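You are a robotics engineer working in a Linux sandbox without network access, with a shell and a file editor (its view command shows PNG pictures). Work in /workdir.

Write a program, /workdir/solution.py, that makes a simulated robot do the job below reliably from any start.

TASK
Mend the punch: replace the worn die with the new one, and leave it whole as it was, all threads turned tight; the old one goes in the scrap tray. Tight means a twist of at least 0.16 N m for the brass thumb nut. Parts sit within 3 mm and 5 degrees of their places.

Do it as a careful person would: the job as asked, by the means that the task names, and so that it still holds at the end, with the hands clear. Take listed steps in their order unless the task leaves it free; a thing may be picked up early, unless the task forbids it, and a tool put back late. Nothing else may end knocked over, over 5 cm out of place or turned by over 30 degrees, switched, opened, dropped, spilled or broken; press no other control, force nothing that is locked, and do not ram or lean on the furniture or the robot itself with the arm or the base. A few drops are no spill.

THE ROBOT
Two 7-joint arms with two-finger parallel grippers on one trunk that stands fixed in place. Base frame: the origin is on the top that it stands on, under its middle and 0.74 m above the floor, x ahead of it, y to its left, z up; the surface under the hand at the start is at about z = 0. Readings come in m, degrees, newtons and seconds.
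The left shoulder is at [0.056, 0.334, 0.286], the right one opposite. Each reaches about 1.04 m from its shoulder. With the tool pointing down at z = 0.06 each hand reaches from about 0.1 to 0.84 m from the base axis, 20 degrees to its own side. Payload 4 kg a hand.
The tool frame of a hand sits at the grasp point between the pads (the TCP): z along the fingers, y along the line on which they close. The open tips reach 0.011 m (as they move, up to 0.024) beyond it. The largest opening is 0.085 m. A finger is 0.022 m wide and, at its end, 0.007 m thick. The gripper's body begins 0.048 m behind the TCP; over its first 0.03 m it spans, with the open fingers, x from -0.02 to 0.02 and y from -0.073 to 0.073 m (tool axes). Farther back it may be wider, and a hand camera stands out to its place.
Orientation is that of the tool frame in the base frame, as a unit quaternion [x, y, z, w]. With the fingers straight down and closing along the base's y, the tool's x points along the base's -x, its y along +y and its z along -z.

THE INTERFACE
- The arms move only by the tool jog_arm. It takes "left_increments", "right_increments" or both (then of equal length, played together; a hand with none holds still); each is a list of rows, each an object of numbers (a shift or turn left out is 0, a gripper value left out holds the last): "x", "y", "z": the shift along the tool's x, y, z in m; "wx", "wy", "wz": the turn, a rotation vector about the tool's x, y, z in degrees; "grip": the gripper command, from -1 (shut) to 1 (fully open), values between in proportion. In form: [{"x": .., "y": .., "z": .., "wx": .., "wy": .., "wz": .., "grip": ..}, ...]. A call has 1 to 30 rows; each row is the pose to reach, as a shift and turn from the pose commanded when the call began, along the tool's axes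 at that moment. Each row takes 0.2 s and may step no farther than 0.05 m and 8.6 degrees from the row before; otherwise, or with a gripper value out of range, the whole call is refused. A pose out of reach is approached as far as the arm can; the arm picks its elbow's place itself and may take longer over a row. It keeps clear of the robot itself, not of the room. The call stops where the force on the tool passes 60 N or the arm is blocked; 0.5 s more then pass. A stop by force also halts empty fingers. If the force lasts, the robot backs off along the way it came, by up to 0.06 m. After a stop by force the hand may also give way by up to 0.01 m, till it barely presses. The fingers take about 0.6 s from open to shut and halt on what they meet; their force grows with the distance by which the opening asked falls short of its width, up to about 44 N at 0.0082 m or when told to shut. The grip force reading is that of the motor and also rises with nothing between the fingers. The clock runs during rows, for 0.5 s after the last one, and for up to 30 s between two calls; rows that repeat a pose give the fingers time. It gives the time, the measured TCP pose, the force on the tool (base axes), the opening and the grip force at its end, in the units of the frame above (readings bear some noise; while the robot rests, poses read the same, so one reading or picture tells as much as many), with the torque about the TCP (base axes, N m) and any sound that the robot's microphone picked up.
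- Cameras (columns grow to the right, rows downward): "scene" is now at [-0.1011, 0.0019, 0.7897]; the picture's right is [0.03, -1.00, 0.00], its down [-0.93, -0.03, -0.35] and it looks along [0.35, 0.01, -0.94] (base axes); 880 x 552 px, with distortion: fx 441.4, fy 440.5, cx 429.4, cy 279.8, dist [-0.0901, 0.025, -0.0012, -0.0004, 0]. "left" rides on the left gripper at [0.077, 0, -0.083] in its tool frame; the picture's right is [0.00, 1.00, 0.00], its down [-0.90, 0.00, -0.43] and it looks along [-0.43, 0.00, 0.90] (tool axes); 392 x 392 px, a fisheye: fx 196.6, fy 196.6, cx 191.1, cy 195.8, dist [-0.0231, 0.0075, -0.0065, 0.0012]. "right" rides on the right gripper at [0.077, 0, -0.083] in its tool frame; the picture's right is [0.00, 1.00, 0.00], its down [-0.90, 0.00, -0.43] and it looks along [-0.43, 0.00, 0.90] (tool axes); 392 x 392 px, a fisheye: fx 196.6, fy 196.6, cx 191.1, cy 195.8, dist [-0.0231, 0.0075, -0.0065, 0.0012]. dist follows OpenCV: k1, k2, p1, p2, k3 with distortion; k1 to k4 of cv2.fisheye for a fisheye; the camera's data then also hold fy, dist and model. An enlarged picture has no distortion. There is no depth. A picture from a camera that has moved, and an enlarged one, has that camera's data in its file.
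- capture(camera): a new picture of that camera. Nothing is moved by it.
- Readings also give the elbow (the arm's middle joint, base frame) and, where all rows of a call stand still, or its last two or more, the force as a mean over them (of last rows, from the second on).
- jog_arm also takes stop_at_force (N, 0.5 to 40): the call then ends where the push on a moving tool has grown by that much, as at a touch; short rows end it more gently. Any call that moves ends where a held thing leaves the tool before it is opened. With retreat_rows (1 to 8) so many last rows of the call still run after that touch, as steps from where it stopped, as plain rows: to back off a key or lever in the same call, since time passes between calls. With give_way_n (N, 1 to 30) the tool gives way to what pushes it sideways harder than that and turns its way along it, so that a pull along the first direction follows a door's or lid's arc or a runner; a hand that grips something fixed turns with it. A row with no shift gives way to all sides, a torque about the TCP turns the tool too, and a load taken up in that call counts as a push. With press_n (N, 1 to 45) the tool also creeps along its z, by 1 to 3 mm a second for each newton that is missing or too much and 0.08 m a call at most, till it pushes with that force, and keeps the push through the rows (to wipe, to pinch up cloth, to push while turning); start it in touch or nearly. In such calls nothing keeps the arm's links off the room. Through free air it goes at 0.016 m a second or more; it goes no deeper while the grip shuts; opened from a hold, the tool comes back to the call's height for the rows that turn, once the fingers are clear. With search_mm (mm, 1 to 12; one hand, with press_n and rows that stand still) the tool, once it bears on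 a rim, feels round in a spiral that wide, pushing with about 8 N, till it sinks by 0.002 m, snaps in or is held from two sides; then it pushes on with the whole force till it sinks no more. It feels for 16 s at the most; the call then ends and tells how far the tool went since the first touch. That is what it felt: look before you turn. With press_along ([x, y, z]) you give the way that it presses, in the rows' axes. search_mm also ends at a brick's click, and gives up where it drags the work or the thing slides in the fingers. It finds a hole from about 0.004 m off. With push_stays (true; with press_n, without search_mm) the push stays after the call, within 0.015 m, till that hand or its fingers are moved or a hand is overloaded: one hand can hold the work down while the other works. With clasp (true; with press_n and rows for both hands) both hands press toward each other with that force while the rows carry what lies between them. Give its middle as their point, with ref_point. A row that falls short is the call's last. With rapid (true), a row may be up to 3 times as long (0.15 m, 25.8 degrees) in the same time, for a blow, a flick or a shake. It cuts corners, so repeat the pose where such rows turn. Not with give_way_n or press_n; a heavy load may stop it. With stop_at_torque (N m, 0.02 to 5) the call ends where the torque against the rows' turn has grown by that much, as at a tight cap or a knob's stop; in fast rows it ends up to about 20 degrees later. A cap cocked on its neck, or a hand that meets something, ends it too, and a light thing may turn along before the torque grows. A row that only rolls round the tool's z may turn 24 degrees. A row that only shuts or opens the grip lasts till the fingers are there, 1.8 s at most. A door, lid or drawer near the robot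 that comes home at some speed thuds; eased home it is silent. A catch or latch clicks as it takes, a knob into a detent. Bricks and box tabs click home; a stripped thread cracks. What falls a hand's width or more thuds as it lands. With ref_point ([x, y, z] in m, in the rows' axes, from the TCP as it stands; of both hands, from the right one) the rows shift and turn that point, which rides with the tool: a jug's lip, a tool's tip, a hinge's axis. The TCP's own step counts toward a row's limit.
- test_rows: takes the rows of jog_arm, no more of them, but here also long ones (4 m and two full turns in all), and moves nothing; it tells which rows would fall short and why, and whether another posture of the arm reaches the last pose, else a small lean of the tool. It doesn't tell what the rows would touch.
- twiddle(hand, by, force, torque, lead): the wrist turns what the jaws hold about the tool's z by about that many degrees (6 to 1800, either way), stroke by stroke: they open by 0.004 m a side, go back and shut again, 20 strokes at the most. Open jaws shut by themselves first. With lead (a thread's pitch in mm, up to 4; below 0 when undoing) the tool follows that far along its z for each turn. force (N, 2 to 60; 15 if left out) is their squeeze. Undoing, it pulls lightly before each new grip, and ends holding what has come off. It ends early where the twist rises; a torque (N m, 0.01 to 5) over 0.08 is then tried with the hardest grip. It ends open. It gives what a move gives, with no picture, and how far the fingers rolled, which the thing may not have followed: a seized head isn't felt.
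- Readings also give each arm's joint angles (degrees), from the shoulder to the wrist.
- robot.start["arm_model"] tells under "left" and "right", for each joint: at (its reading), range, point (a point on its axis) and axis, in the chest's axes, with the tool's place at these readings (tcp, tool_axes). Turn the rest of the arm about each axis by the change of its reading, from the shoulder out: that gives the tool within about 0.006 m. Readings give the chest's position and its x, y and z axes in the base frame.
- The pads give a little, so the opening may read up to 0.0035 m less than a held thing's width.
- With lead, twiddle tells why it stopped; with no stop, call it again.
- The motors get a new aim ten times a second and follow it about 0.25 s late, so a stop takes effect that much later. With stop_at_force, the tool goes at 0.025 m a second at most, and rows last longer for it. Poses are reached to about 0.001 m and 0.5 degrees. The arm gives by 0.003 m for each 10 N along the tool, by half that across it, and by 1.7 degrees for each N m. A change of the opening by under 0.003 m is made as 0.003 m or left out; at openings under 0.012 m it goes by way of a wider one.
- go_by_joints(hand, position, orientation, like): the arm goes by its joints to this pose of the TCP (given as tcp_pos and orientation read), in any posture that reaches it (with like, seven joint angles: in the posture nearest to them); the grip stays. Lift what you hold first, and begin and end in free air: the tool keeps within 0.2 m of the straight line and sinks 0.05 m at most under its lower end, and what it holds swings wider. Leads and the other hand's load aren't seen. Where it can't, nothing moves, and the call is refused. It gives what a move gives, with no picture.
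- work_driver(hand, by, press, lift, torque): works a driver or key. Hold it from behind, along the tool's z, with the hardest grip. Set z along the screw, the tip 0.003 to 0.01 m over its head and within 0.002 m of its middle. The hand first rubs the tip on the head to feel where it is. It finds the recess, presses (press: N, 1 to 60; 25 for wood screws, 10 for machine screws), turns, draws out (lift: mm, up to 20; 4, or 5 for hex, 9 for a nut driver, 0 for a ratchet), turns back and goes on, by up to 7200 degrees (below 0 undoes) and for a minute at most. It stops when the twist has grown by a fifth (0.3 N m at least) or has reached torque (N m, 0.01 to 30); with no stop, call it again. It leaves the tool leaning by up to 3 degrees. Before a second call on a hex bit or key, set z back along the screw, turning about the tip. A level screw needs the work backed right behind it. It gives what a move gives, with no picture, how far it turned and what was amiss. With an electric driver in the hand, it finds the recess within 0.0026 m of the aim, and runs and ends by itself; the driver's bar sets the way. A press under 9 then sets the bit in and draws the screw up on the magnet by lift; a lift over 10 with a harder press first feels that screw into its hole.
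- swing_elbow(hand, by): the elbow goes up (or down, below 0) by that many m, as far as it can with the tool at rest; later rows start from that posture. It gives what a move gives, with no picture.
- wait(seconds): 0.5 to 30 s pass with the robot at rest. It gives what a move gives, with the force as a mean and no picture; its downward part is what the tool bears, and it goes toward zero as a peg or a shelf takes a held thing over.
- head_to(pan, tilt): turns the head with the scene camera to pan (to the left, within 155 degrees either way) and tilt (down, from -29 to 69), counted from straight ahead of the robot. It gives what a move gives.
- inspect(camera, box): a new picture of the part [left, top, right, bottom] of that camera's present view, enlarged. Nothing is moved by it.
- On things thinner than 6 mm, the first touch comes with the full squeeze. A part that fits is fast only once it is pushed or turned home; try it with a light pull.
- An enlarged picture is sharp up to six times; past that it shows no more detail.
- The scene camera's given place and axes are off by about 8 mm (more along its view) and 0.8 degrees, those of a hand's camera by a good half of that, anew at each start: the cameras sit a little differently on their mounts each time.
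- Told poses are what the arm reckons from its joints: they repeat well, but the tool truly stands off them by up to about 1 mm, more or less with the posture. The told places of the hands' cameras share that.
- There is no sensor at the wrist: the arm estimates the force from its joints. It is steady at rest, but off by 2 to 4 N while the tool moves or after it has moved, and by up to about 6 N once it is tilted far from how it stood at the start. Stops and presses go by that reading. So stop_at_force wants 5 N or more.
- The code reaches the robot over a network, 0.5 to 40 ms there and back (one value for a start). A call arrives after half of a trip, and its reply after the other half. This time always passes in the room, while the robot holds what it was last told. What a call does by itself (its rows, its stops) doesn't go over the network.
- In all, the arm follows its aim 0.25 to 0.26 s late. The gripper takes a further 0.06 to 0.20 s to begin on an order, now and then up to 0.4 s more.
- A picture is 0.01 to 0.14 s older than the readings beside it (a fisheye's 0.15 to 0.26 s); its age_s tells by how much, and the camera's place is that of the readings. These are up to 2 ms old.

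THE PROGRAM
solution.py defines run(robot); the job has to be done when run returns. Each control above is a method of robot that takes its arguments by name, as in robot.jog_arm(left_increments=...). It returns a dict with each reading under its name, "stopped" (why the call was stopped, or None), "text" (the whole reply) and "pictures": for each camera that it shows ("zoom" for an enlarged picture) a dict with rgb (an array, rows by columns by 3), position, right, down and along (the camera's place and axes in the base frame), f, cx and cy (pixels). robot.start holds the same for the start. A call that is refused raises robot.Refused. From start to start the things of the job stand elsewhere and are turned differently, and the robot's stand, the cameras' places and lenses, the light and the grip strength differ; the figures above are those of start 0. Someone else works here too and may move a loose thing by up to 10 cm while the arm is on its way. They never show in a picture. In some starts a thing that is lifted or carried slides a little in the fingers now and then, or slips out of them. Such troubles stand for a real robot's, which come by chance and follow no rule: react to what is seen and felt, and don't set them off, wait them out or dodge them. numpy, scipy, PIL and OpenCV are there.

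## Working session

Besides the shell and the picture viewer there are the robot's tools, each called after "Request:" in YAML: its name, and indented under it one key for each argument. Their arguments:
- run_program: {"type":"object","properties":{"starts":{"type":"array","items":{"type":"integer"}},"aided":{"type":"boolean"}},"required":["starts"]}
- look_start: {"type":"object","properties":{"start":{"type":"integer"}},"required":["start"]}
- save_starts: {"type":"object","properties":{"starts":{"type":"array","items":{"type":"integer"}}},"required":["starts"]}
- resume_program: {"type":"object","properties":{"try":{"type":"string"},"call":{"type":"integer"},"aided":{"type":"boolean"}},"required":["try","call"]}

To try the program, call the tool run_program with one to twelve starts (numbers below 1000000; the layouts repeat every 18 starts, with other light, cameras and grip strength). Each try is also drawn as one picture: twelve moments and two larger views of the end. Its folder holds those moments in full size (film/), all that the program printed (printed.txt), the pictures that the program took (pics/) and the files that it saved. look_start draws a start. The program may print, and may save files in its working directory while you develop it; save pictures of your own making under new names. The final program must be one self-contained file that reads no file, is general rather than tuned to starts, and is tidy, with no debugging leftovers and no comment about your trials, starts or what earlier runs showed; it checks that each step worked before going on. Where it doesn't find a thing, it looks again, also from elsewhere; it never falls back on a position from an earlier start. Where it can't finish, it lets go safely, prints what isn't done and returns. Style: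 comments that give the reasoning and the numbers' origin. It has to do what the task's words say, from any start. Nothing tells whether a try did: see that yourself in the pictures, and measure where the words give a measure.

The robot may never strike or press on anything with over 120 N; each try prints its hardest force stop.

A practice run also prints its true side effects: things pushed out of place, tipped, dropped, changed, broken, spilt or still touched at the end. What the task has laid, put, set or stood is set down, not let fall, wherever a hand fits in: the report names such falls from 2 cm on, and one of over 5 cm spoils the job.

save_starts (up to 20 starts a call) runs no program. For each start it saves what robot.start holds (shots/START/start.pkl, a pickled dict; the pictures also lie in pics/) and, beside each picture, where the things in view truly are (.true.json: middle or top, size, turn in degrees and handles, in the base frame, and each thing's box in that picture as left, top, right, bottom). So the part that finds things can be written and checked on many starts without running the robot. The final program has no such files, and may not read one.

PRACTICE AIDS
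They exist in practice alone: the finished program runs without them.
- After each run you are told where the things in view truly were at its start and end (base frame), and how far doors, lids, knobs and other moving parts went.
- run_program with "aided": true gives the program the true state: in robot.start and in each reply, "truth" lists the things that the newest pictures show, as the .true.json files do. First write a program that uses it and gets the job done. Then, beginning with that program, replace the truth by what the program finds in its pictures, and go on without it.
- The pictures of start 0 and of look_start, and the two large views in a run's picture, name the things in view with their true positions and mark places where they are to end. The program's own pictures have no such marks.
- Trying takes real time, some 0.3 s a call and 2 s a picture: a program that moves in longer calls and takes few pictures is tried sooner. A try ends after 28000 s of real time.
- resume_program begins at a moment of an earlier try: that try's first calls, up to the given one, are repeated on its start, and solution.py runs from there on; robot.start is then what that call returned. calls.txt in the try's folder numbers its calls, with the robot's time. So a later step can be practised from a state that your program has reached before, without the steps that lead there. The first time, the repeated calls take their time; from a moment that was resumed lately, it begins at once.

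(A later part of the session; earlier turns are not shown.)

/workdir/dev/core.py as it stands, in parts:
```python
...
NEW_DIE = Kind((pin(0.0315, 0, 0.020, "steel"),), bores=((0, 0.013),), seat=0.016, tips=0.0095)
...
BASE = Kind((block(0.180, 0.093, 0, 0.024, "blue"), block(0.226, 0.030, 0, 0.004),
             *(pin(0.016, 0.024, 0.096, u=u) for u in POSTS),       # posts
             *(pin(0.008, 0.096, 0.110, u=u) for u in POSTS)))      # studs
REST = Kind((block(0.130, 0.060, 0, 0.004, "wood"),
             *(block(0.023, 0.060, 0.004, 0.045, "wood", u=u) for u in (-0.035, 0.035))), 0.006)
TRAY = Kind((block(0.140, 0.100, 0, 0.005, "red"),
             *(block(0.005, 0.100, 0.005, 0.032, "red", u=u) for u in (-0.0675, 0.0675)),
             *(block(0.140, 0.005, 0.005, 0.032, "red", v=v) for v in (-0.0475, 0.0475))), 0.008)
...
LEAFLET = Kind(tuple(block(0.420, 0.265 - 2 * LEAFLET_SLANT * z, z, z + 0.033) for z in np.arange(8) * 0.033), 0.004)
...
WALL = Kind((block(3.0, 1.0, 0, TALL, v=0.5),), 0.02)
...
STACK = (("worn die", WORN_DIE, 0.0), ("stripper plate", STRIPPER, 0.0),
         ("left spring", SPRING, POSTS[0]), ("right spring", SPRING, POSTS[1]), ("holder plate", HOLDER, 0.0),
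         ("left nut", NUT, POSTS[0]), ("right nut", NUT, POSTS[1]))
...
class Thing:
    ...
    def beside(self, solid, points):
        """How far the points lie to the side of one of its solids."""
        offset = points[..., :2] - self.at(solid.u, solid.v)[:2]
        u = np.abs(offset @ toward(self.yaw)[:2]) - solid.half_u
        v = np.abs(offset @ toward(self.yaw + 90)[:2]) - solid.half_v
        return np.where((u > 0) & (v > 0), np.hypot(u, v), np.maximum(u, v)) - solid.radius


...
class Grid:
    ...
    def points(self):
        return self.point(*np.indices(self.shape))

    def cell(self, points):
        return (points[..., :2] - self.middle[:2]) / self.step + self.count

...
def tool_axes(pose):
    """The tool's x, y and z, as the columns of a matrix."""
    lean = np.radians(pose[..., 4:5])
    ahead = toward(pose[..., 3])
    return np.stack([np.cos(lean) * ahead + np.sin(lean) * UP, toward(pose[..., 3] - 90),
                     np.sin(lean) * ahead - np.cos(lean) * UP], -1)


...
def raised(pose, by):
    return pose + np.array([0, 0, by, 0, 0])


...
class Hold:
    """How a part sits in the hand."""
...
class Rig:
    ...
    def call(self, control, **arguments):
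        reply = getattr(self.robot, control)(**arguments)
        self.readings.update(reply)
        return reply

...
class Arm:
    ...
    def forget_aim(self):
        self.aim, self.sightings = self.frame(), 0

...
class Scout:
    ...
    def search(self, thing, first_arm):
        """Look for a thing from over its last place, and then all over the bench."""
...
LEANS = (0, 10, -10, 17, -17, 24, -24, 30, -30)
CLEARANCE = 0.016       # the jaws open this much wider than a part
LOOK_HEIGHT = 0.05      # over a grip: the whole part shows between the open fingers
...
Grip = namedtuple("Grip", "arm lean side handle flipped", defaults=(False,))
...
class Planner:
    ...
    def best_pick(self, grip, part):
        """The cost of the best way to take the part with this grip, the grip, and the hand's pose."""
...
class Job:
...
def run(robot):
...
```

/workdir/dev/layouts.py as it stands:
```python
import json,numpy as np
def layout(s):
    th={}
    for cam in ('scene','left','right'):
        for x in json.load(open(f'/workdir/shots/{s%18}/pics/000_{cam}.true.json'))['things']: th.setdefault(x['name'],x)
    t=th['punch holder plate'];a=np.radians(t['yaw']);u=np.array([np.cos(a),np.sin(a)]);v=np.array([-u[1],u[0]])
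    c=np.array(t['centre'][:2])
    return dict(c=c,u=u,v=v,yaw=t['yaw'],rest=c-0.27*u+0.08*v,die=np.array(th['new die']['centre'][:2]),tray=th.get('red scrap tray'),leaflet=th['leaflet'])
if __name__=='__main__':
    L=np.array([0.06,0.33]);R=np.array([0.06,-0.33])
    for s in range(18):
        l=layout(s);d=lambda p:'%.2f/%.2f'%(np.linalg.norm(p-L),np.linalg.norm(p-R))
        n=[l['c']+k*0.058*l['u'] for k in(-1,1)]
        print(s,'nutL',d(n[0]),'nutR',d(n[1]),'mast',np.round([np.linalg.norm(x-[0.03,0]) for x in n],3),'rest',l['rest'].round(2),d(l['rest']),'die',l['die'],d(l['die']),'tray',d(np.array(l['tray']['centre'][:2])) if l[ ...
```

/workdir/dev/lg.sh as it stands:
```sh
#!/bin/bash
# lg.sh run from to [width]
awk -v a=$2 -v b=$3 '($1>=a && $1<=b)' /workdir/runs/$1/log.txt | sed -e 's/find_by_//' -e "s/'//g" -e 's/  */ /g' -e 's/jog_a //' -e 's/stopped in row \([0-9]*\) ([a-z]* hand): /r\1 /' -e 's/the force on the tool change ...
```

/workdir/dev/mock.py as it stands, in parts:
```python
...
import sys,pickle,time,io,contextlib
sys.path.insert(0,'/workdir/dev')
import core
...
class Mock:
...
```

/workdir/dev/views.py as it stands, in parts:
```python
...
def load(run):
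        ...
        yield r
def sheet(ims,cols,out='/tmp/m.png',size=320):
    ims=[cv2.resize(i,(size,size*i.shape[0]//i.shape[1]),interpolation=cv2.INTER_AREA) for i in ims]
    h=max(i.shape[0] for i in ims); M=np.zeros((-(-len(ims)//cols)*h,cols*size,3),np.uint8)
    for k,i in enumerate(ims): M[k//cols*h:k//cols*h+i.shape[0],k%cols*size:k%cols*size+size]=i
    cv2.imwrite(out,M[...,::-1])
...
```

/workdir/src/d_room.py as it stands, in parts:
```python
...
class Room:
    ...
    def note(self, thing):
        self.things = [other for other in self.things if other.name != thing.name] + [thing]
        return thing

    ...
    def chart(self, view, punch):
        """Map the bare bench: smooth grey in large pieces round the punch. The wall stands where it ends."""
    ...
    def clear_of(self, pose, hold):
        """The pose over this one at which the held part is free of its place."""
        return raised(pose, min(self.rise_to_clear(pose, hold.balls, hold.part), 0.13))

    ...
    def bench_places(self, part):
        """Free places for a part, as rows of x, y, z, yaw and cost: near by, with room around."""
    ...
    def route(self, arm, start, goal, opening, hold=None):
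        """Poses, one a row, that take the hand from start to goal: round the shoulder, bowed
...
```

Request:
run_program:
  starts: [1,2,3,4,5,6,7,11,12,13,15,17]
  aided: true

```text
start 1: the program ran to its end; ended at 883 s after 420 calls; force stops 0; side effects: none; picture: runs/016_start1/film.png
truly, at the start (base frame, m): new die middle [0.025, -0.155, 0.01], turned -45.0 degrees; yellow stripper plate middle [0.156, -0.022, 0.042], turned -91.0 degrees; red urethane spring middle [0.155, -0.08, 0.063], turned -91.0 degrees; punch holder plate middle [0.156, -0.022, 0.082], turned -91.0 degrees; brass thumb nut middle [0.158, 0.036, 0.104], turned -91.0 degrees; brass thumb nut middle [0.155, -0.08, 0.104], turned -91.0 degrees; worn die middle [0.156, -0.022, 0.026], turned -91.0 degrees; scrap tray top [0.21, -0.313, 0.005], turned -91.0 degrees; leaflet middle [0.459, 0.034, 0.133], turned -98.0 degrees; ear defenders middle [0.465, -0.569, 0.041], turned -81.0 degrees
truly, at the end (base frame, m): yellow stripper plate middle [0.156, -0.022, 0.042], turned -91.0 degrees; punch holder plate middle [0.156, -0.022, 0.082], turned -91.0 degrees; brass thumb nut middle [0.158, 0.036, 0.104], turned 85.0 degrees; brass thumb nut middle [0.155, -0.08, 0.104], turned 87.0 degrees; worn die middle [0.214, -0.312, 0.015], turned -136.0 degrees; scrap tray top [0.21, -0.313, 0.005], turned -91.0 degrees; ear defenders middle [0.465, -0.569, 0.041], turned -81.0 degrees
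END sim 883 calls 391 cpu 25

start 2: the program ran to its end; ended at 846 s after 413 calls; force stops 0; side effects: none; picture: runs/016_start2/film.png
truly, at the start (base frame, m): new die middle [0.107, -0.059, 0.01], turned -128.0 degrees; yellow stripper plate middle [0.161, 0.082, 0.042], turned -95.0 degrees; red urethane spring middle [0.166, 0.14, 0.063], turned -95.0 degrees; red urethane spring middle [0.156, 0.024, 0.063], turned -95.0 degrees; punch holder plate middle [0.161, 0.082, 0.082], turned -95.0 degrees; brass thumb nut middle [0.166, 0.14, 0.104], turned -95.0 degrees; brass thumb nut middle [0.156, 0.024, 0.104], turned -95.0 degrees; scrap tray top [0.195, -0.212, 0.005], turned -95.0 degrees; leaflet middle [0.403, 0.001, 0.133], turned -93.0 degrees
truly, at the end (base frame, m): new die middle [0.162, 0.082, 0.026], turned -58.0 degrees; yellow stripper plate middle [0.161, 0.082, 0.042], turned -95.0 degrees; red urethane spring middle [0.167, 0.14, 0.063], turned -100.0 degrees; punch holder plate middle [0.161, 0.083, 0.082], turned -95.0 degrees; brass thumb nut middle [0.166, 0.14, 0.104], turned 85.0 degrees; brass thumb nut middle [0.156, 0.024, 0.104], turned 86.0 degrees; worn die middle [0.193, -0.21, 0.015], turned -126.0 degrees; scrap tray top [0.195, -0.212, 0.005], turned -95.0 degrees
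END sim 846 calls 385 cpu 23

start 3: the program ran to its end; ended at 960 s after 460 calls; force stops 0; side effects: none; picture: runs/016_start3/film.png
truly, at the start (base frame, m): new die middle [0.004, -0.149, 0.01], turned -6.0 degrees; yellow stripper plate middle [0.172, -0.016, 0.042], turned -100.0 degrees; red urethane spring middle [0.182, 0.041, 0.063], turned -100.0 degrees; red urethane spring middle [0.162, -0.073, 0.063], turned -100.0 degrees; punch holder plate middle [0.172, -0.016, 0.082], turned -100.0 degrees; brass thumb nut middle [0.182, 0.041, 0.104], turned -100.0 degrees; brass thumb nut middle [0.162, -0.073, 0.104], turned -100.0 degrees; scrap tray top [0.18, -0.312, 0.005], turned -100.0 degrees; leaflet middle [0.42, -0.169, 0.133], turned -110.0 degrees; ear defenders middle [0.391, -0.604, 0.041], turned -90.0 degrees; red scrap tray middle [0.18, -0.312, 0.016], turned -100.0 degrees
truly, at the end (base frame, m): yellow stripper plate middle [0.172, -0.016, 0.042], turned -100.0 degrees; red urethane spring middle [0.182, 0.041, 0.063], turned -95.0 degrees; red urethane spring middle [0.161, -0.073, 0.063], turned -95.0 degrees; punch holder plate middle [0.172, -0.016, 0.082], turned -100.0 degrees; brass thumb nut middle [0.182, 0.041, 0.104], turned -96.0 degrees; brass thumb nut middle [0.162, -0.073, 0.104], turned -95.0 degrees; worn die middle [0.178, -0.293, 0.015], turned -110.0 degrees; scrap tray top [0.18, -0.312, 0.005], turned -100.0 degrees; ear defenders middle [0.391, -0.604, 0.041], turned -90.0 degrees
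280: the holder plate is not in the fingers; trying again
END sim 960 calls 424 cpu 77

start 4: the program ran to its end; ended at 803 s after 389 calls; force stops 0; side effects: none; picture: runs/016_start4/film.png
truly, at the start (base frame, m): new die middle [0.229, 0.124, 0.01], turned -142.0 degrees; yellow stripper plate middle [0.119, 0.108, 0.042], turned -83.0 degrees; red urethane spring middle [0.112, 0.166, 0.063], turned -83.0 degrees; red urethane spring middle [0.126, 0.05, 0.063], turned -83.0 degrees; punch holder plate middle [0.119, 0.108, 0.082], turned -83.0 degrees; brass thumb nut middle [0.112, 0.166, 0.104], turned -83.0 degrees; brass thumb nut middle [0.126, 0.05, 0.104], turned -83.0 degrees; scrap tray top [0.216, -0.172, 0.005], turned -83.0 degrees; leaflet middle [0.378, 0.264, 0.133], turned -74.0 degrees; red scrap tray middle [0.216, -0.172, 0.016], turned -83.0 degrees; safety goggles middle [0.39, 0.667, 0.037], turned -98.0 degrees
truly, at the end (base frame, m): new die middle [0.119, 0.108, 0.026], turned -45.0 degrees; yellow stripper plate middle [0.119, 0.108, 0.042], turned -83.0 degrees; red urethane spring middle [0.112, 0.166, 0.063], turned -60.0 degrees; red urethane spring middle [0.127, 0.05, 0.063], turned -79.0 degrees; punch holder plate middle [0.119, 0.108, 0.082], turned -83.0 degrees; brass thumb nut middle [0.112, 0.166, 0.104], turned -81.0 degrees; brass thumb nut middle [0.126, 0.05, 0.104], turned -83.0 degrees; worn die middle [0.214, -0.171, 0.015], turned -132.0 degrees; scrap tray top [0.216, -0.172, 0.005], turned -83.0 degrees; safety goggles middle [0.39, 0.667, 0.037], turned -98.0 degrees
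END sim 803 calls 362 cpu 23

start 5: the program ran to its end; ended at 960 s after 488 calls; force stops 0; side effects: none; picture: runs/016_start5/film.png
truly, at the start (base frame, m): new die middle [0.298, -0.218, 0.01], turned -49.0 degrees; yellow stripper plate middle [0.199, -0.247, 0.042], turned -59.0 degrees; red urethane spring middle [0.169, -0.197, 0.063], turned -59.0 degrees; red urethane spring middle [0.229, -0.297, 0.063], turned -59.0 degrees; punch holder plate middle [0.199, -0.247, 0.082], turned -59.0 degrees; brass thumb nut middle [0.169, -0.197, 0.104], turned -59.0 degrees; brass thumb nut middle [0.229, -0.297, 0.104], turned -59.0 degrees; scrap tray top [0.4, -0.465, 0.005], turned -59.0 degrees; red scrap tray middle [0.4, -0.465, 0.016], turned -59.0 degrees; leaflet middle [0.473, -0.108, 0.133], turned -53.0 degrees; ear defenders middle [0.751, -0.545, 0.041], turned -49.0 degrees
truly, at the end (base frame, m): yellow stripper plate middle [0.199, -0.247, 0.042], turned -59.0 degrees; red urethane spring middle [0.169, -0.198, 0.063], turned -58.0 degrees; red urethane spring middle [0.229, -0.297, 0.063], turned -133.0 degrees; punch holder plate middle [0.199, -0.247, 0.082], turned -59.0 degrees; brass thumb nut middle [0.169, -0.197, 0.104], turned 116.0 degrees; brass thumb nut middle [0.229, -0.297, 0.104], turned -58.0 degrees; worn die middle [0.415, -0.49, 0.015], turned -162.0 degrees; scrap tray top [0.399, -0.465, 0.005], turned -59.0 degrees; leaflet middle [0.473, -0.108, 0.133], turned -53.0 degrees; safety goggles middle [0.223, 0.374, 0.037], turned -74.0 degrees
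189: the worn die finds no footing; trying again
215: the right camera's pictures of the worn die do not agree; trying again
END sim 960 calls 441 cpu 35

start 6: the program ran to its end; ended at 803 s after 387 calls; force stops 0; side effects: none; picture: runs/016_start6/film.png
truly, at the start (base frame, m): new die middle [0.257, 0.158, 0.01], turned 60.0 degrees; yellow stripper plate middle [0.158, 0.121, 0.042], turned -103.0 degrees; red urethane spring middle [0.171, 0.177, 0.063], turned -103.0 degrees; punch holder plate middle [0.158, 0.121, 0.082], turned -103.0 degrees; brass thumb nut middle [0.171, 0.177, 0.104], turned -103.0 degrees; brass thumb nut middle [0.144, 0.065, 0.104], turned -103.0 degrees; scrap tray top [0.15, -0.175, 0.005], turned -103.0 degrees; leaflet middle [0.416, 0.014, 0.133], turned -89.0 degrees; safety goggles middle [0.607, 0.55, 0.037], turned -118.0 degrees; red scrap tray middle [0.15, -0.175, 0.016], turned -103.0 degrees
truly, at the end (base frame, m): new die middle [0.158, 0.121, 0.026], turned 1.0 degrees; yellow stripper plate middle [0.158, 0.121, 0.042], turned -103.0 degrees; red urethane spring middle [0.171, 0.178, 0.063], turned -101.0 degrees; punch holder plate middle [0.157, 0.121, 0.082], turned -103.0 degrees; brass thumb nut middle [0.171, 0.177, 0.104], turned -100.0 degrees; brass thumb nut middle [0.144, 0.065, 0.104], turned -96.0 degrees; worn die middle [0.151, -0.177, 0.015], turned -104.0 degrees; scrap tray top [0.15, -0.175, 0.005], turned -103.0 degrees; ear defenders middle [0.347, -0.477, 0.041], turned -93.0 degrees
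END sim 803 calls 360 cpu 24

start 7: the program ran to its end; ended at 359 s after 212 calls; force stops 0; side effects: none; picture: runs/016_start7/film.png
truly, at the start (base frame, m): new die middle [0.213, 0.085, 0.01], turned 53.0 degrees; yellow stripper plate middle [0.123, 0.089, 0.042], turned -80.0 degrees; red urethane spring middle [0.113, 0.146, 0.063], turned -80.0 degrees; red urethane spring middle [0.133, 0.032, 0.063], turned -80.0 degrees; punch holder plate middle [0.123, 0.089, 0.082], turned -80.0 degrees; brass thumb nut middle [0.113, 0.146, 0.104], turned -80.0 degrees; brass thumb nut middle [0.133, 0.032, 0.104], turned -80.0 degrees; scrap tray top [0.231, -0.187, 0.005], turned -80.0 degrees; leaflet middle [0.424, 0.084, 0.133], turned -92.0 degrees; red scrap tray middle [0.231, -0.187, 0.016], turned -80.0 degrees; safety goggles middle [0.371, 0.659, 0.037], turned -95.0 degrees
truly, at the end (base frame, m): new die middle [0.213, 0.085, 0.01], turned 53.0 degrees; yellow stripper plate middle [0.124, 0.089, 0.042], turned -80.0 degrees; red urethane spring middle [0.114, 0.146, 0.063], turned -80.0 degrees; red urethane spring middle [0.133, 0.032, 0.063], turned -80.0 degrees; punch holder plate middle [0.163, 0.371, 0.049], turned -36.0 degrees; brass thumb nut middle [0.236, 0.181, 0.009], turned 161.0 degrees; brass thumb nut middle [0.236, -0.036, 0.009], turned 53.0 degrees; worn die middle [0.123, 0.089, 0.026], turned -80.0 degrees; scrap tray top [0.231, -0.187, 0.005], turned -80.0 degrees; safety goggles middle [0.371, 0.659, 0.037], turned -95.0 degrees
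134: there is no way to carry the right spring; trying again
134: there is no way to carry the right spring; trying again
134: there is no way to carry the right spring; trying again
134: there is no way to carry the right spring; trying again
134: there is no way to carry the right spring; trying again
134: there is no way to carry the right spring; trying again
134: there is no way to carry the right spring; trying again
134: there is no way to carry the right spring; trying again
134: there is no way to carry the right spring; trying again
134: there is no way to carry the right spring; trying again
134: there is no way to carry the right spring; trying again
134: there is no way to carry the right spring; trying again
134: Stopped: the right spring could not be moved.
134: Not done: right spring to the bench; left spring to the bench; stripper plate to the bench; worn die to the scrap tray; new die to the punch; stripper plate to the punch; left spring to the punch; right spring to the punch; holder plate to the punch; left nut to the punch; right nut to the punch
END sim 359 calls 136 cpu 29

start 11: the program ran to its end; ended at 815 s after 393 calls; force stops 0; side effects: none; picture: runs/016_start11/film.png
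truly, at the start (base frame, m): new die middle [0.054, 0.091, 0.01], turned 138.0 degrees; yellow stripper plate middle [0.199, 0.124, 0.042], turned -95.0 degrees; red urethane spring middle [0.203, 0.182, 0.063], turned -95.0 degrees; red urethane spring middle [0.194, 0.066, 0.063], turned -95.0 degrees; punch holder plate middle [0.199, 0.124, 0.082], turned -95.0 degrees; brass thumb nut middle [0.203, 0.182, 0.104], turned -95.0 degrees; brass thumb nut middle [0.194, 0.066, 0.104], turned -95.0 degrees; scrap tray top [0.236, -0.17, 0.005], turned -95.0 degrees; leaflet middle [0.442, 0.011, 0.133], turned -97.0 degrees; safety goggles middle [0.579, 0.616, 0.037], turned -110.0 degrees; red scrap tray middle [0.236, -0.17, 0.016], turned -95.0 degrees
truly, at the end (base frame, m): yellow stripper plate middle [0.199, 0.124, 0.042], turned -95.0 degrees; red urethane spring middle [0.203, 0.182, 0.063], turned -99.0 degrees; red urethane spring middle [0.194, 0.066, 0.063], turned -99.0 degrees; punch holder plate middle [0.199, 0.124, 0.082], turned -95.0 degrees; brass thumb nut middle [0.203, 0.182, 0.104], turned -94.0 degrees; brass thumb nut middle [0.194, 0.066, 0.104], turned -95.0 degrees; worn die middle [0.233, -0.168, 0.015], turned -132.0 degrees; scrap tray top [0.236, -0.17, 0.005], turned -95.0 degrees
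END sim 815 calls 366 cpu 23

start 12: the program ran to its end; ended at 861 s after 418 calls; force stops 0; side effects: none; picture: runs/016_start12/film.png
truly, at the start (base frame, m): new die middle [0.274, 0.162, 0.01], turned 100.0 degrees; yellow stripper plate middle [0.176, 0.085, 0.042], turned -103.0 degrees; red urethane spring middle [0.19, 0.141, 0.063], turned -103.0 degrees; punch holder plate middle [0.176, 0.085, 0.082], turned -103.0 degrees; brass thumb nut middle [0.19, 0.141, 0.104], turned -103.0 degrees; brass thumb nut middle [0.163, 0.029, 0.104], turned -103.0 degrees; scrap tray top [0.167, -0.211, 0.005], turned -103.0 degrees; leaflet middle [0.497, 0.091, 0.133], turned -99.0 degrees; safety goggles middle [0.628, 0.512, 0.037], turned -118.0 degrees; red scrap tray middle [0.167, -0.211, 0.016], turned -103.0 degrees
truly, at the end (base frame, m): new die middle [0.176, 0.085, 0.026], turned 161.0 degrees; yellow stripper plate middle [0.176, 0.085, 0.042], turned -103.0 degrees; red urethane spring middle [0.189, 0.142, 0.063], turned -102.0 degrees; punch holder plate middle [0.176, 0.085, 0.082], turned -103.0 degrees; brass thumb nut middle [0.19, 0.141, 0.104], turned -98.0 degrees; brass thumb nut middle [0.163, 0.029, 0.104], turned -98.0 degrees; worn die middle [0.166, -0.21, 0.015], turned -148.0 degrees; scrap tray top [0.167, -0.211, 0.005], turned -103.0 degrees; ear defenders middle [0.362, -0.515, 0.041], turned -93.0 degrees
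END sim 861 calls 387 cpu 32

start 13: the program ran to its end; ended at 877 s after 416 calls; force stops 0; side effects: none; picture: runs/016_start13/film.png
truly, at the start (base frame, m): new die middle [0.081, -0.195, 0.01], turned 0.0 degrees; yellow stripper plate middle [0.148, 0.118, 0.042], turned -90.0 degrees; red urethane spring middle [0.148, 0.176, 0.063], turned -90.0 degrees; red urethane spring middle [0.148, 0.06, 0.063], turned -90.0 degrees; punch holder plate middle [0.148, 0.118, 0.082], turned -90.0 degrees; brass thumb nut middle [0.148, 0.176, 0.104], turned -90.0 degrees; brass thumb nut middle [0.148, 0.06, 0.104], turned -90.0 degrees; scrap tray top [0.189, -0.052, 0.005], turned -137.0 degrees; safety goggles middle [0.487, 0.638, 0.037], turned -105.0 degrees; leaflet middle [0.434, 0.159, 0.133], turned -92.0 degrees
truly, at the end (base frame, m): yellow stripper plate middle [0.148, 0.118, 0.042], turned -90.0 degrees; red urethane spring middle [0.149, 0.176, 0.063], turned -90.0 degrees; red urethane spring middle [0.149, 0.06, 0.063], turned -74.0 degrees; punch holder plate middle [0.148, 0.118, 0.082], turned -90.0 degrees; brass thumb nut middle [0.148, 0.176, 0.104], turned 85.0 degrees; brass thumb nut middle [0.148, 0.06, 0.104], turned 85.0 degrees; worn die middle [0.187, -0.05, 0.015], turned -31.0 degrees; scrap tray top [0.189, -0.052, 0.005], turned -137.0 degrees
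END sim 877 calls 388 cpu 23

start 15: the program ran to its end; ended at 618 s after 417 calls; force stops 0; side effects: none; picture: runs/016_start15/film.png
truly, at the start (base frame, m): new die middle [0.254, -0.423, 0.01], turned -47.0 degrees; yellow stripper plate middle [0.199, -0.26, 0.042], turned -78.0 degrees; red urethane spring middle [0.187, -0.204, 0.063], turned -78.0 degrees; red urethane spring middle [0.21, -0.317, 0.063], turned -78.0 degrees; punch holder plate middle [0.199, -0.26, 0.082], turned -78.0 degrees; brass thumb nut middle [0.187, -0.204, 0.104], turned -78.0 degrees; brass thumb nut middle [0.21, -0.317, 0.104], turned -78.0 degrees; scrap tray top [0.166, -0.559, 0.005], turned 17.0 degrees; leaflet middle [0.421, -0.234, 0.133], turned -88.0 degrees; red scrap tray middle [0.166, -0.559, 0.016], turned 17.0 degrees
truly, at the end (base frame, m): new die middle [0.074, -0.126, 0.01], turned 58.0 degrees; yellow stripper plate middle [0.417, 0.09, 0.005], turned 60.0 degrees; red urethane spring middle [0.308, 0.162, 0.016], turned -33.0 degrees; red urethane spring middle [0.326, 0.072, 0.016], turned -48.0 degrees; punch holder plate middle [0.223, 0.019, 0.049], turned -79.0 degrees; brass thumb nut middle [0.255, -0.109, 0.009], turned 104.0 degrees; brass thumb nut middle [0.147, -0.091, 0.009], turned -138.0 degrees; worn die middle [0.166, -0.56, 0.015], turned -50.0 degrees; scrap tray top [0.166, -0.559, 0.005], turned 17.0 degrees; red scrap tray middle [0.166, -0.559, 0.016], turned 17.0 degrees
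247: the left hand was stopped on its way; trying again
268: the left hand was stopped on its way; trying again
268: there is no way to carry the new die; trying again
268: there is no way to carry the new die; trying again
268: there is no way to carry the new die; trying again
268: there is no way to carry the new die; trying again
268: there is no way to carry the new die; trying again
268: there is no way to carry the new die; trying again
268: there is no way to carry the new die; trying again
268: there is no way to carry the new die; trying again
268: there is no way to carry the new die; trying again
268: Stopped: the new die could not be moved.
268: Not done: new die to the punch; stripper plate to the punch; left spring to the punch; right spring to the punch; holder plate to the punch; left nut to the punch; right nut to the punch
END sim 618 calls 270 cpu 48

start 17: the program ran to its end; ended at 453 s after 219 calls; force stops 0; side effects: none; picture: runs/016_start17/film.png
truly, at the start (base frame, m): new die middle [0.124, -0.031, 0.01], turned -89.0 degrees; yellow stripper plate middle [0.21, -0.157, 0.042], turned -75.0 degrees; red urethane spring middle [0.195, -0.1, 0.063], turned -75.0 degrees; red urethane spring middle [0.224, -0.213, 0.063], turned -75.0 degrees; punch holder plate middle [0.21, -0.157, 0.082], turned -75.0 degrees; brass thumb nut middle [0.195, -0.1, 0.104], turned -75.0 degrees; brass thumb nut middle [0.224, -0.213, 0.104], turned -75.0 degrees; worn die middle [0.21, -0.157, 0.026], turned -75.0 degrees; scrap tray top [0.271, -0.379, 0.005], turned 102.0 degrees; leaflet middle [0.412, 0.008, 0.133], turned -70.0 degrees; red scrap tray middle [0.271, -0.379, 0.016], turned 102.0 degrees; ear defenders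 middle [0.655, -0.599, 0.041], turned -65.0 degrees
truly, at the end (base frame, m): new die middle [0.124, -0.031, 0.01], turned -89.0 degrees; yellow stripper plate middle [0.074, -0.162, 0.005], turned -60.0 degrees; red urethane spring middle [0.289, -0.091, 0.016], turned -136.0 degrees; red urethane spring middle [0.326, -0.198, 0.016], turned -135.0 degrees; punch holder plate middle [0.22, 0.125, 0.049], turned -75.0 degrees; brass thumb nut middle [0.164, 0.018, 0.009], turned -38.0 degrees; brass thumb nut middle [0.361, -0.272, 0.009], turned -39.0 degrees; worn die middle [0.27, -0.384, 0.015], turned -78.0 degrees; scrap tray top [0.271, -0.379, 0.005], turned 102.0 degrees
197: there is no way to carry the new die; trying again
197: there is no way to carry the new die; trying again
197: there is no way to carry the new die; trying again
197: there is no way to carry the new die; trying again
197: there is no way to carry the new die; trying again
197: there is no way to carry the new die; trying again
197: there is no way to carry the new die; trying again
197: there is no way to carry the new die; trying again
197: there is no way to carry the new die; trying again
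197: there is no way to carry the new die; trying again
197: there is no way to carry the new die; trying again
197: there is no way to carry the new die; trying again
197: Stopped: the new die could not be moved.
197: Not done: new die to the punch; stripper plate to the punch; left spring to the punch; right spring to the punch; holder plate to the punch; left nut to the punch; right nut to the punch
END sim 453 calls 199 cpu 18
```

```bash
cd /workdir && dev/lg.sh 016_start7 116 136 200 | uniq | head -50; ls runs/016_start7; tail -90 runs/016_start7/calls.txt | head -30 | cut -c1-420
```

```text
 116 308.3 . r 1 p [0.2355 0.1805 0.0265] y60.1 l0.1 w0.0454 F [ 0. -0.1 -1. ] Tz0.09 J7 -16 
 117 309.4 . r 3 p [0.2361 0.1802 0.0765] y60.1 l-0.0 w0.0454 F [-1.1 -1. -0.6] Tz-0.06 J7 -16 
 119 310.4 SEE edges pic 119 left nut scores [0.92, 0.38] at [0.236 0.1809 0. ] moved mm [0.6 0.5 0. ] dyaw 0.0 miss mm [ 0. -0.1] top 0.0 tilt 0/0
 119 310.4 > move holder plate rest
 119 310.4 > choose_leg holder plate rest
 119 310.4 LEG right 10 pick [ 0.1239 0.0862 0.1021 99.6555 10. ] put [ 0.1646 0.3684 0.0681 144. 10. ] onto rest
 119 310.4 > take holder plate 
 120 311.7 . r 1 p [0.236 0.1802 0.0764] y60.1 l-0.0 w0.0637 F [-1.1 -0.9 -0.7] Tz-0.06 J7 -16 
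 121 314.7 . r 12 p [0.1233 0.0864 0.1527] y99.5 l10.0 w0.0637 F [ 0.6 -0.3 -1.7] Tz0.17 J7 9 
 123 315.7 SEE edges pic 123 holder plate scores [0.93, 0.36, 0.30] at [0.1235 0.0889 0.079 ] moved mm [ 0. 0. -0.] dyaw 0.0 miss mm [ 0.5 -0.1] top -0.0 tilt 0/0 yaw -0.3
 124 316.7 . r 2 p [0.1239 0.0861 0.1299] y99.5 l10.0 w0.0637 F [ 0.5 0.7 -0.5] Tz0.17 J7 8 
 125 318.4 . r 6 {stop_at_force: 10} p [0.1241 0.0865 0.1023] y99.5 l10.0 w0.0637 F [ 0.3 -0.9 0.6] Tz0.25 J7 6 
 126 320.0 . r 1 p [0.1239 0.0866 0.1022] y99.5 l10.0 w0.0480 F [ 0.1 -1.1 2. ] Tz0.20 J7 6 
 127 321.9 . r 7 p [0.1244 0.0868 0.1521] y99.5 l10.0 w0.0480 F [-0.7 -1.7 -4.1] Tz-0.08 J7 9 
 127 321.9 > set_down holder plate 
 128 326.9 . r 21 p [0.1636 0.3688 0.0995] y144.2 l10.3 w0.0480 F [-0.3 -0.9 -4. ] Tz0.14 J7 57 
 129 328.6 . swing r 0 {by: 0.3} p [0.164 0.3686 0.0999] y144.2 l10.3 w0.0480 F [ 0. -0.8 -4.2] Tz-0.05 J7 63 REACH 
 130 331.2 . r 11 {stop_at_force: 8} p [0.1647 0.369 0.0689] y144.2 l10.0 w0.0480 F [ 0.2 -1.9 -3. ] Tz0.12 J7 65 STOP r10 touch 
 131 332.1 . r 1 p [0.1649 0.3687 0.069 ] y144.2 l10.0 w0.0637 F [ 0. -0.9 -1. ] Tz0.15 J7 65 
 132 333.2 . r 3 p [0.1642 0.368 0.1192] y144.2 l10.0 w0.0637 F [ 0.4 -0.2 0.4] Tz-0.08 J7 65 
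 134 334.2 SEE edges pic 134 holder plate scores [0.95, 0.27, 0.26] at [0.1633 0.37 0.045 ] moved mm [ 0.6 -0.4 0. ] dyaw 0.1 miss mm [ 0.3 -1. ] top -1.0 tilt 0/0 yaw 0.3
 134 334.2 > move right spring 
 134 334.2 > choose_leg right spring 
 134 334.2 ! Trouble in choose_leg: there is no way to carry the right spring
 134 334.2 PRINT there is no way to carry the right spring; trying again
 134 334.2 > choose_leg right spring 
 134 334.2 ! Trouble in choose_leg: there is no way to carry the right spring
 134 334.2 PRINT there is no way to carry the right spring; trying again
 134 334.2 > choose_leg right spring 
 134 334.2 ! Trouble in choose_leg: there is no way to carry the right spring
 134 334.2 PRINT there is no way to carry the right spring; trying again
 134 334.2 > choose_leg right spring 
 134 334.2 ! Trouble in choose_leg: there is no way to carry the right spring
 134 334.2 PRINT there is no way to carry the right spring; trying again
 134 334.2 > choose_leg right spring 
 134 334.2 ! Trouble in choose_leg: there is no way to carry the right spring
 134 334.2 PRINT there is no way to carry the right spring; trying again
 134 334.2 > choose_leg right spring 
 134 334.2 ! Trouble in choose_leg: there is no way to carry the right spring
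 134 334.2 PRINT there is no way to carry the right spring; trying again
 134 334.2 > choose_leg right spring 
 134 334.2 ! Trouble in choose_leg: there is no way to carry the right spring
 134 334.2 PRINT there is no way to carry the right spring; trying again
 134 334.2 > choose_leg right spring 
 134 334.2 ! Trouble in choose_leg: there is no way to carry the right spring
 134 334.2 PRINT there is no way to carry the right spring; trying again
 134 334.2 > choose_leg right spring 
 134 334.2 ! Trouble in choose_leg: there is no way to carry the right spring
 134 334.2 PRINT there is no way to carry the right spring; trying again
 134 334.2 > choose_leg right spring 
calls.txt
film
film.png
log.txt
pics
printed.txt
solution.py
views.pkl
123 289.4 s jog_arm
124 293.6 s jog_arm
125 296.7 s jog_arm
126 297.8 s jog_arm
127 298.9 s jog_arm
128 304.4 s jog_arm
129 307.4 s jog_arm
130 308.3 s jog_arm
131 309.4 s jog_arm
132 310.4 s wait
133 310.4 s inspect
134 310.8 s test_rows
135 311.7 s jog_arm
136 314.7 s jog_arm
137 315.7 s wait
138 315.7 s inspect
139 316.7 s jog_arm
140 318.4 s jog_arm
141 320.0 s jog_arm
142 321.9 s jog_arm
143 326.9 s jog_arm
144 328.6 s swing_elbow
145 331.2 s jog_arm
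146 332.1 s jog_arm
147 333.2 s jog_arm
148 334.2 s wait
149 334.2 s inspect
150 334.6 s test_rows
151 334.8 s test_rows
152 335.0 s test_rows
```

```bash
cd /workdir && dev/lg.sh 016_start17 186 199 200 | grep -v "choose_leg\|PRINT" | head -30; tail -8 runs/016_start17/calls.txt | cut -c1-300
```

```text
 186 425.6 . l 6 {stop_at_force: 10} p [ 0.2097 -0.1562 0.0489] y-75.0 l-0.1 w0.0476 F [1.2 1.1 0.9] Tz-0.02 J7 10 
 187 426.8 . l 1 p [ 0.2098 -0.156 0.0487] y-75.0 l-0.1 w0.0318 F [1.8 0.9 1.3] Tz-0.08 J7 10 
 188 428.1 . l 4 p [ 0.2094 -0.1559 0.0754] y-75.0 l-0.1 w0.0318 F [ 2. 2.2 -0.7] Tz-0.17 J7 9 
 188 428.1 > set_down worn die 
 189 432.2 . l 17 p [ 0.2692 -0.3791 0.1299] y-76.9 l10.3 w0.0318 F [ 0.3 1.4 -1.1] Tz-0.02 J7 7 
 191 433.2 SEE colour pic 191 scrap tray scores [0.45] at [ 0.2719 -0.3784 0. ] moved mm [2. 4. 0.] dyaw -1.0 miss mm [0.9 0.6] top 0.0 tilt 0/0 yaw 0.0
 192 435.3 . l 7 p [ 0.2685 -0.3797 0.0735] y-76.9 l10.1 w0.0318 F [ 0.5 1. -1.1] Tz-0.19 J7 7 
 193 438.4 . l 12 {stop_at_force: 8} p [ 0.2689 -0.3801 0.0378] y-76.9 l10.3 w0.0318 F [1.3 2.1 1.3] Tz-0.05 J7 7 STOP r12 touch 
 194 439.5 . l 1 p [ 0.2692 -0.3796 0.0386] y-76.9 l10.3 w0.0479 F [0.7 1.2 0.5] Tz0.01 J7 7 
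 195 440.8 . l 3 p [ 0.2695 -0.3795 0.088 ] y-76.9 l10.3 w0.0479 F [0.4 1. 1.2] Tz-0.11 J7 7 
 197 441.8 SEE edges pic 197 worn die scores [0.94] at [ 0.2699 -0.3829 0.005 ] moved mm [-0.3 2.5 0. ] dyaw 0.0 miss mm [-0.1 1.1] top 0.0 tilt 0/0
 197 441.8 > move new die punch
 197 441.8 ! Stuck in move: the new die could not be moved
 198 448.0 . l 22 p [0.3581 0.317 0.2439] y2.0 l5.4 w0.0479 F [0.7 2. 0.4] Tz-0.01 J7 -7 
 199 453.0 . l 22 p [0.0618 0.6297 0.3629] y90.0 l0.2 w0.0479 F [1.3 1.1 0.1] Tz-0.02 J7 21 
212 438.4 s jog_arm
213 439.5 s jog_arm
214 440.8 s jog_arm
215 441.8 s wait
216 441.9 s inspect
217 442.8 s test_rows
218 448.0 s jog_arm
219 453.0 s jog_arm
```

```bash
cd /workdir && cat > dev/state.py <<'E'
"""rebuild the room of a run at call n from its log"""
import sys,re
sys.path.insert(0,'/workdir/dev')
from views import *
import mock
def state(run,n):
    m=mock.Mock(int(run.split('start')[1])%18); job=Job(m); room=job.room
    lines=[l for l in open(f'/workdir/runs/{run}/log.txt') if l[:4].strip().isdigit() and int(l[:4])<=n]
    R=eval(next(l for l in lines if ' ROOM ' in l).split('ROOM')[1])
    K={nm:k for nm,k,u in STACK}|{'punch':BASE,'leaflet':LEAFLET,'scrap tray':TRAY,'new die':NEW_DIE,'rest':REST}
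    T={nm:room.note(Thing(nm,K[nm],np.array(f),y)) for nm,f,y in R if nm in K}
    room.base,room.rest,room.tray=T['punch'],T['rest'],T['scrap tray']
    room.seats={T[nm]:replace(T[nm]) for nm,k,u in STACK}; room.seats[T['new die']]=room.seats[T['worn die']]
    scene=[r for r in load(run) if r['pic']['rgb'].shape[1]==880 and r['n']<=n][-1]['view']; room.chart(scene,room.base)
    after=False; main=None
    for l in lines:
        after|=' ROOM ' in l
        if '> calibrate' in l and not main: main=job.rig.arms['right' in l]
        g=re.search(r'find_by_\w+ pic \d+ (.*) scores .* at \[(.*?)\].*dyaw (\S+)',l)
        if g and after and g[1] in T: T[g[1]].foot=np.array(g[2].split(),float)
        g=re.search(r'> choose_leg (\w+ \w+)',l)
        if g: cur=g[1]
        g=re.search(r'LEG.*put \[(.*?)\]',l)
        if g and 'plate' in cur: T[cur].yaw=float(g[1].split()[3])
        g=re.search(r'\. \w+ ([lr]) .* p \[(.*?)\] y(\S+) l(\S+) w(\S+)',l)
        if g:
            h='left' if g[1]=='l' else 'right'; p=np.r_[np.array(g[2].split(),float),float(g[3]),float(g[4])]; m.f[h]=(p[:3],tool_axes(p)); m.w[h]=float(g[5])
    job.rig.call('wait',seconds=1)
    for a in job.rig.arms: a.forget_aim(); a.parked=a is not main
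    job.planner=Planner(job.pilot,main)
    return job,T,scene
def show(job,out='/tmp/m.png',marks=()):
    room=job.room; g=room.grid; P=g.points()
    im=np.dstack([np.clip(room.room_around/0.06,0,1)*150+(room.room_around>0)*100]*3).astype(np.uint8); im[room.to_clutter==0]=(0,0,120)
    for t in room.things:
        if t.kind is not WALL: im[np.abs(t.beside(t.kind.body,P))<0.002]=(0,200,0)
    for p in marks: c=g.cell(p).astype(int); im[c[0],c[1]]=(255,0,0)
    c=g.cell(room.base.foot).astype(int); im=im[max(c[0]-110,0):c[0]+170,max(c[1]-220,0):c[1]+220]
    cv2.imwrite(out,cv2.resize(im[::-1,::-1],None,fx=2,fy=2,interpolation=cv2.INTER_NEAREST))
E
cat > /tmp/dbg.py <<'E'
import sys; sys.path.insert(0,'/workdir/dev')
from state import *
job,T,scene=state('016_start17',197); pl=job.planner; room=job.room; part=T['new die']
print(part.foot,part.tipped)
for arm in pl.arms:
    for lean in LEANS:
        c,g,p=pl.best_pick(Grip(arm,lean,0,NEW_DIE),part)
        if np.isfinite(c): print(arm.side,lean,c,p)
legs=list(pl.legs(part,room.base)); print(len(legs),len(room.bench_places(part)))
for leg in legs:
    arm=leg.grip.arm; width=.0315; hold = Hold(part, leg.pick, leg.grip)
    w=[room.route(arm, arm.pose, raised(leg.pick, LOOK_HEIGHT), width + CLEARANCE), room.route(arm, room.clear_of(leg.pick, hold), room.clear_of(leg.put, hold), width, hold)]
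    print(arm.side,leg.pick,leg.put,[x is not None for x in w])
show(job,marks=room.bench_places(part))
E
export OMP_NUM_THREADS=1; python3 /tmp/dbg.py; grep -h EXAMINED runs/016_*/log.txt | sed 's/  */ /g'
```

```text
[ 0.19  -0.068  0.011] 0
0 497
 38 76.0 EXAMINED [ 0.0259 -0.1542 0.01 ] ypr -49 0 0 miss mm [0.9 0.8] top 0.0 tilt 0/0
 36 72.8 EXAMINED [0.0544 0.0916 0.01 ] ypr -58 0 0 miss mm [0.4 0.6] top 0.0 tilt 0/0
 37 78.0 EXAMINED [0.2737 0.1631 0.0112] ypr -172 6 -7 miss mm [-0.3 1.1] top 3.5 tilt 9/0
 213 462.4 EXAMINED [0.3448 0.1979 0.01 ] ypr 11 0 0 miss mm [-0.2 0.9] top 0.0 tilt 0/0
 39 84.7 EXAMINED [ 0.0813 -0.1956 0.01 ] ypr -168 0 0 miss mm [ 0.3 -0.6] top 0.0 tilt 0/0
 36 71.8 EXAMINED [ 0.2524 -0.4224 0.01 ] ypr -57 0 0 miss mm [-1.6 0.6] top 0.0 tilt 0/0
 37 74.4 EXAMINED [ 0.1879 -0.0586 0.0115] ypr -165 0 87 miss mm [ 63.9 -27.6] top 7.7 tilt 87/0
 38 80.1 EXAMINED [ 0.1077 -0.0591 0.01 ] ypr -76 0 0 miss mm [ 0.7 -0.1] top 0.0 tilt 0/0
 37 75.3 EXAMINED [ 0.003 -0.1489 0.01 ] ypr 79 0 0 miss mm [-1. 0.1] top 0.0 tilt 0/0
 294 600.8 EXAMINED [0.4761 0.2027 0.0253] ypr -81 0 66 miss mm [-0.2 -0.3] top -11.6 tilt 66/65 yaw 0.1
 318 662.4 EXAMINED [0.2991 0.2371 0.0546] ypr -102 0 0 miss mm [0.1 0.1] top 0.6 tilt 0/0 yaw 0.3
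 36 73.2 EXAMINED [0.2286 0.1245 0.01 ] ypr -9 0 0 miss mm [-0.4 0.5] top 0.0 tilt 0/0
 35 68.1 EXAMINED [ 0.2997 -0.2186 0.01 ] ypr -117 0 0 miss mm [ 1.7 -0.6] top 0.0 tilt 0/0
 229 501.3 EXAMINED [ 0.3646 -0.1889 0.01 ] ypr -2 0 0 miss mm [-4.4 -1.9] top 0.0 tilt 0/0
 36 74.5 EXAMINED [0.2569 0.1578 0.01 ] ypr 126 0 0 miss mm [-0.1 -0.2] top 0.0 tilt 0/0
 36 74.8 EXAMINED [0.2131 0.0846 0.01 ] ypr -23 0 0 miss mm [ 0.1 -0.4] top 0.0 tilt 0/0
```

```bash
cd /workdir && dev/lg.sh 016_start17 25 40 200 | cut -c1-190; python3 dev/views.py 016_start17 320 29 31 34 37
```

```text
 26 51.9 SEE edges pic 26 nut scores [0.92, 0.39, 0.32] at [ 0.1955 -0.0998 0.096 ] moved mm [0.1 0.5 0. ] dyaw 0.0 miss mm [0.5 0.2] top 0.0 tilt 0/0
 26 51.9 SEE edges pic 26 nut scores [0.87, 0.51, 0.34] at [ 0.2246 -0.2122 0.096 ] moved mm [0.2 0.5 0. ] dyaw 0.0 miss mm [0.6 0.8] top 0.0 tilt 0/0
 26 51.9 MOUNT [ 0.0014 -0.001 -0.0029 -0.0034 0.0026 0.0001] [miss mm [ 0.4 -0.3] top 0.0 tilt 0/0, miss mm [0.4 0.4] top 0.0 tilt 0/0]
 26 51.9 SEE colour pic 6 rest scores [0.86] at [0.2159 0.1276 0. ] moved mm [ 6. 284. 0.] dyaw 0.0 
 26 51.9 SEE colour pic 6 scrap tray scores [0.88] at [ 0.2699 -0.3824 0. ] moved mm [ 60. -226. 0.] dyaw -2.0 
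 26 51.9 SEE edges pic 6 new die scores [0.85, 0.58, 0.55] at [ 0.1214 -0.0305 0. ] moved mm [-88.5 126. 0. ] dyaw 0.0 miss mm [-2.6 0.5] top 0.0 tilt 0/0
 26 51.9 > search new die left
 27 58.7 . l 24 p [0.1343 0.0487 0.2217] y260.2 l-0.2 w0.0851 F [1.7 1.3 1.8] Tz-0.06 J7 24 
 29 59.8 SEE find_fallen pic 29 new die scores [0.93, 0.91, 0.69] at [ 0.1824 -0.0502 0.0029] moved mm [ 61. -19.7 2.9] dyaw 90.7 miss mm [ 60.8 -28.8] top 1.1 tilt 82/0
 29 59.8 > examine left new die new die
 31 63.4 SEE find_fallen pic 31 new die scores [0.93, 0.91, 0.49] at [ 0.1813 -0.0489 0.0037] moved mm [ 59.9 -18.4 3.7] dyaw 89.0 miss mm [ 59.7 -27.5] top 1.9 tilt 83/0
 32 66.5 . l 10 p [ 0.1848 -0.0599 0.1603] y220.0 l-0.1 w0.0851 F [2.5 1.6 0.4] Tz-0.12 J7 62 
 34 67.5 SEE find_fallen pic 34 new die scores [0.89, 0.88, 0.45] at [ 0.1851 -0.0456 -0.0053] moved mm [ 63.7 -15.2 -5.3] dyaw 87.5 miss mm [ 63.7 -24.2] top -10.6 tilt 96/0
 35 73.3 . l 24 p [ 0.1847 -0.0598 0.1598] y0.2 l0.1 w0.0851 F [0.4 3.4 0.7] Tz-0.12 J7 -59 
 37 74.4 SEE find_fallen pic 37 new die scores [0.93, 0.92, 0.50] at [ 0.1892 -0.0681 0.0076] moved mm [ 67.8 -37.6 7.6] dyaw -90.7 miss mm [ 62.7 -27.4] top 4.7 tilt 86/0
 37 74.4 EXAMINED [ 0.1879 -0.0586 0.0115] ypr -165 0 87 miss mm [ 63.9 -27.6] top 7.7 tilt 87/0
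 37 74.4 > search rest left
 38 78.9 . l 9 p [0.1369 0.1142 0.2195] y10.1 l0.2 w0.0851 F [2.6 0.2 0.6] Tz-0.08 J7 -84 
 40 79.9 SEE colour pic 40 rest scores [0.84] at [0.2199 0.1256 0. ] moved mm [ 4. -2. 0.] dyaw -1.0 
 40 79.9 ROOM [(mast, [0.0, 0.0, 0.0], 0.0), ("masts foot", [0.0, 0.0, 0.0], 0.0), (pedestal, [0.06, 0.33, 0.0], 0.0), (pedestal, [0.06, -0.33, 0.0], 0.0), (punch, [0.21, -0.156, 0.0], -75.5
 40 79.9 > move right nut 
 40 79.9 > choose_leg right nut 
 40 79.9 LEG left 0 pick [ 0.2244 -0.2126 0.1231 195. 0. ] put [ 0.362 -0.27 0.0271 240. 0. ] onto None
 40 79.9 > take right nut 
```

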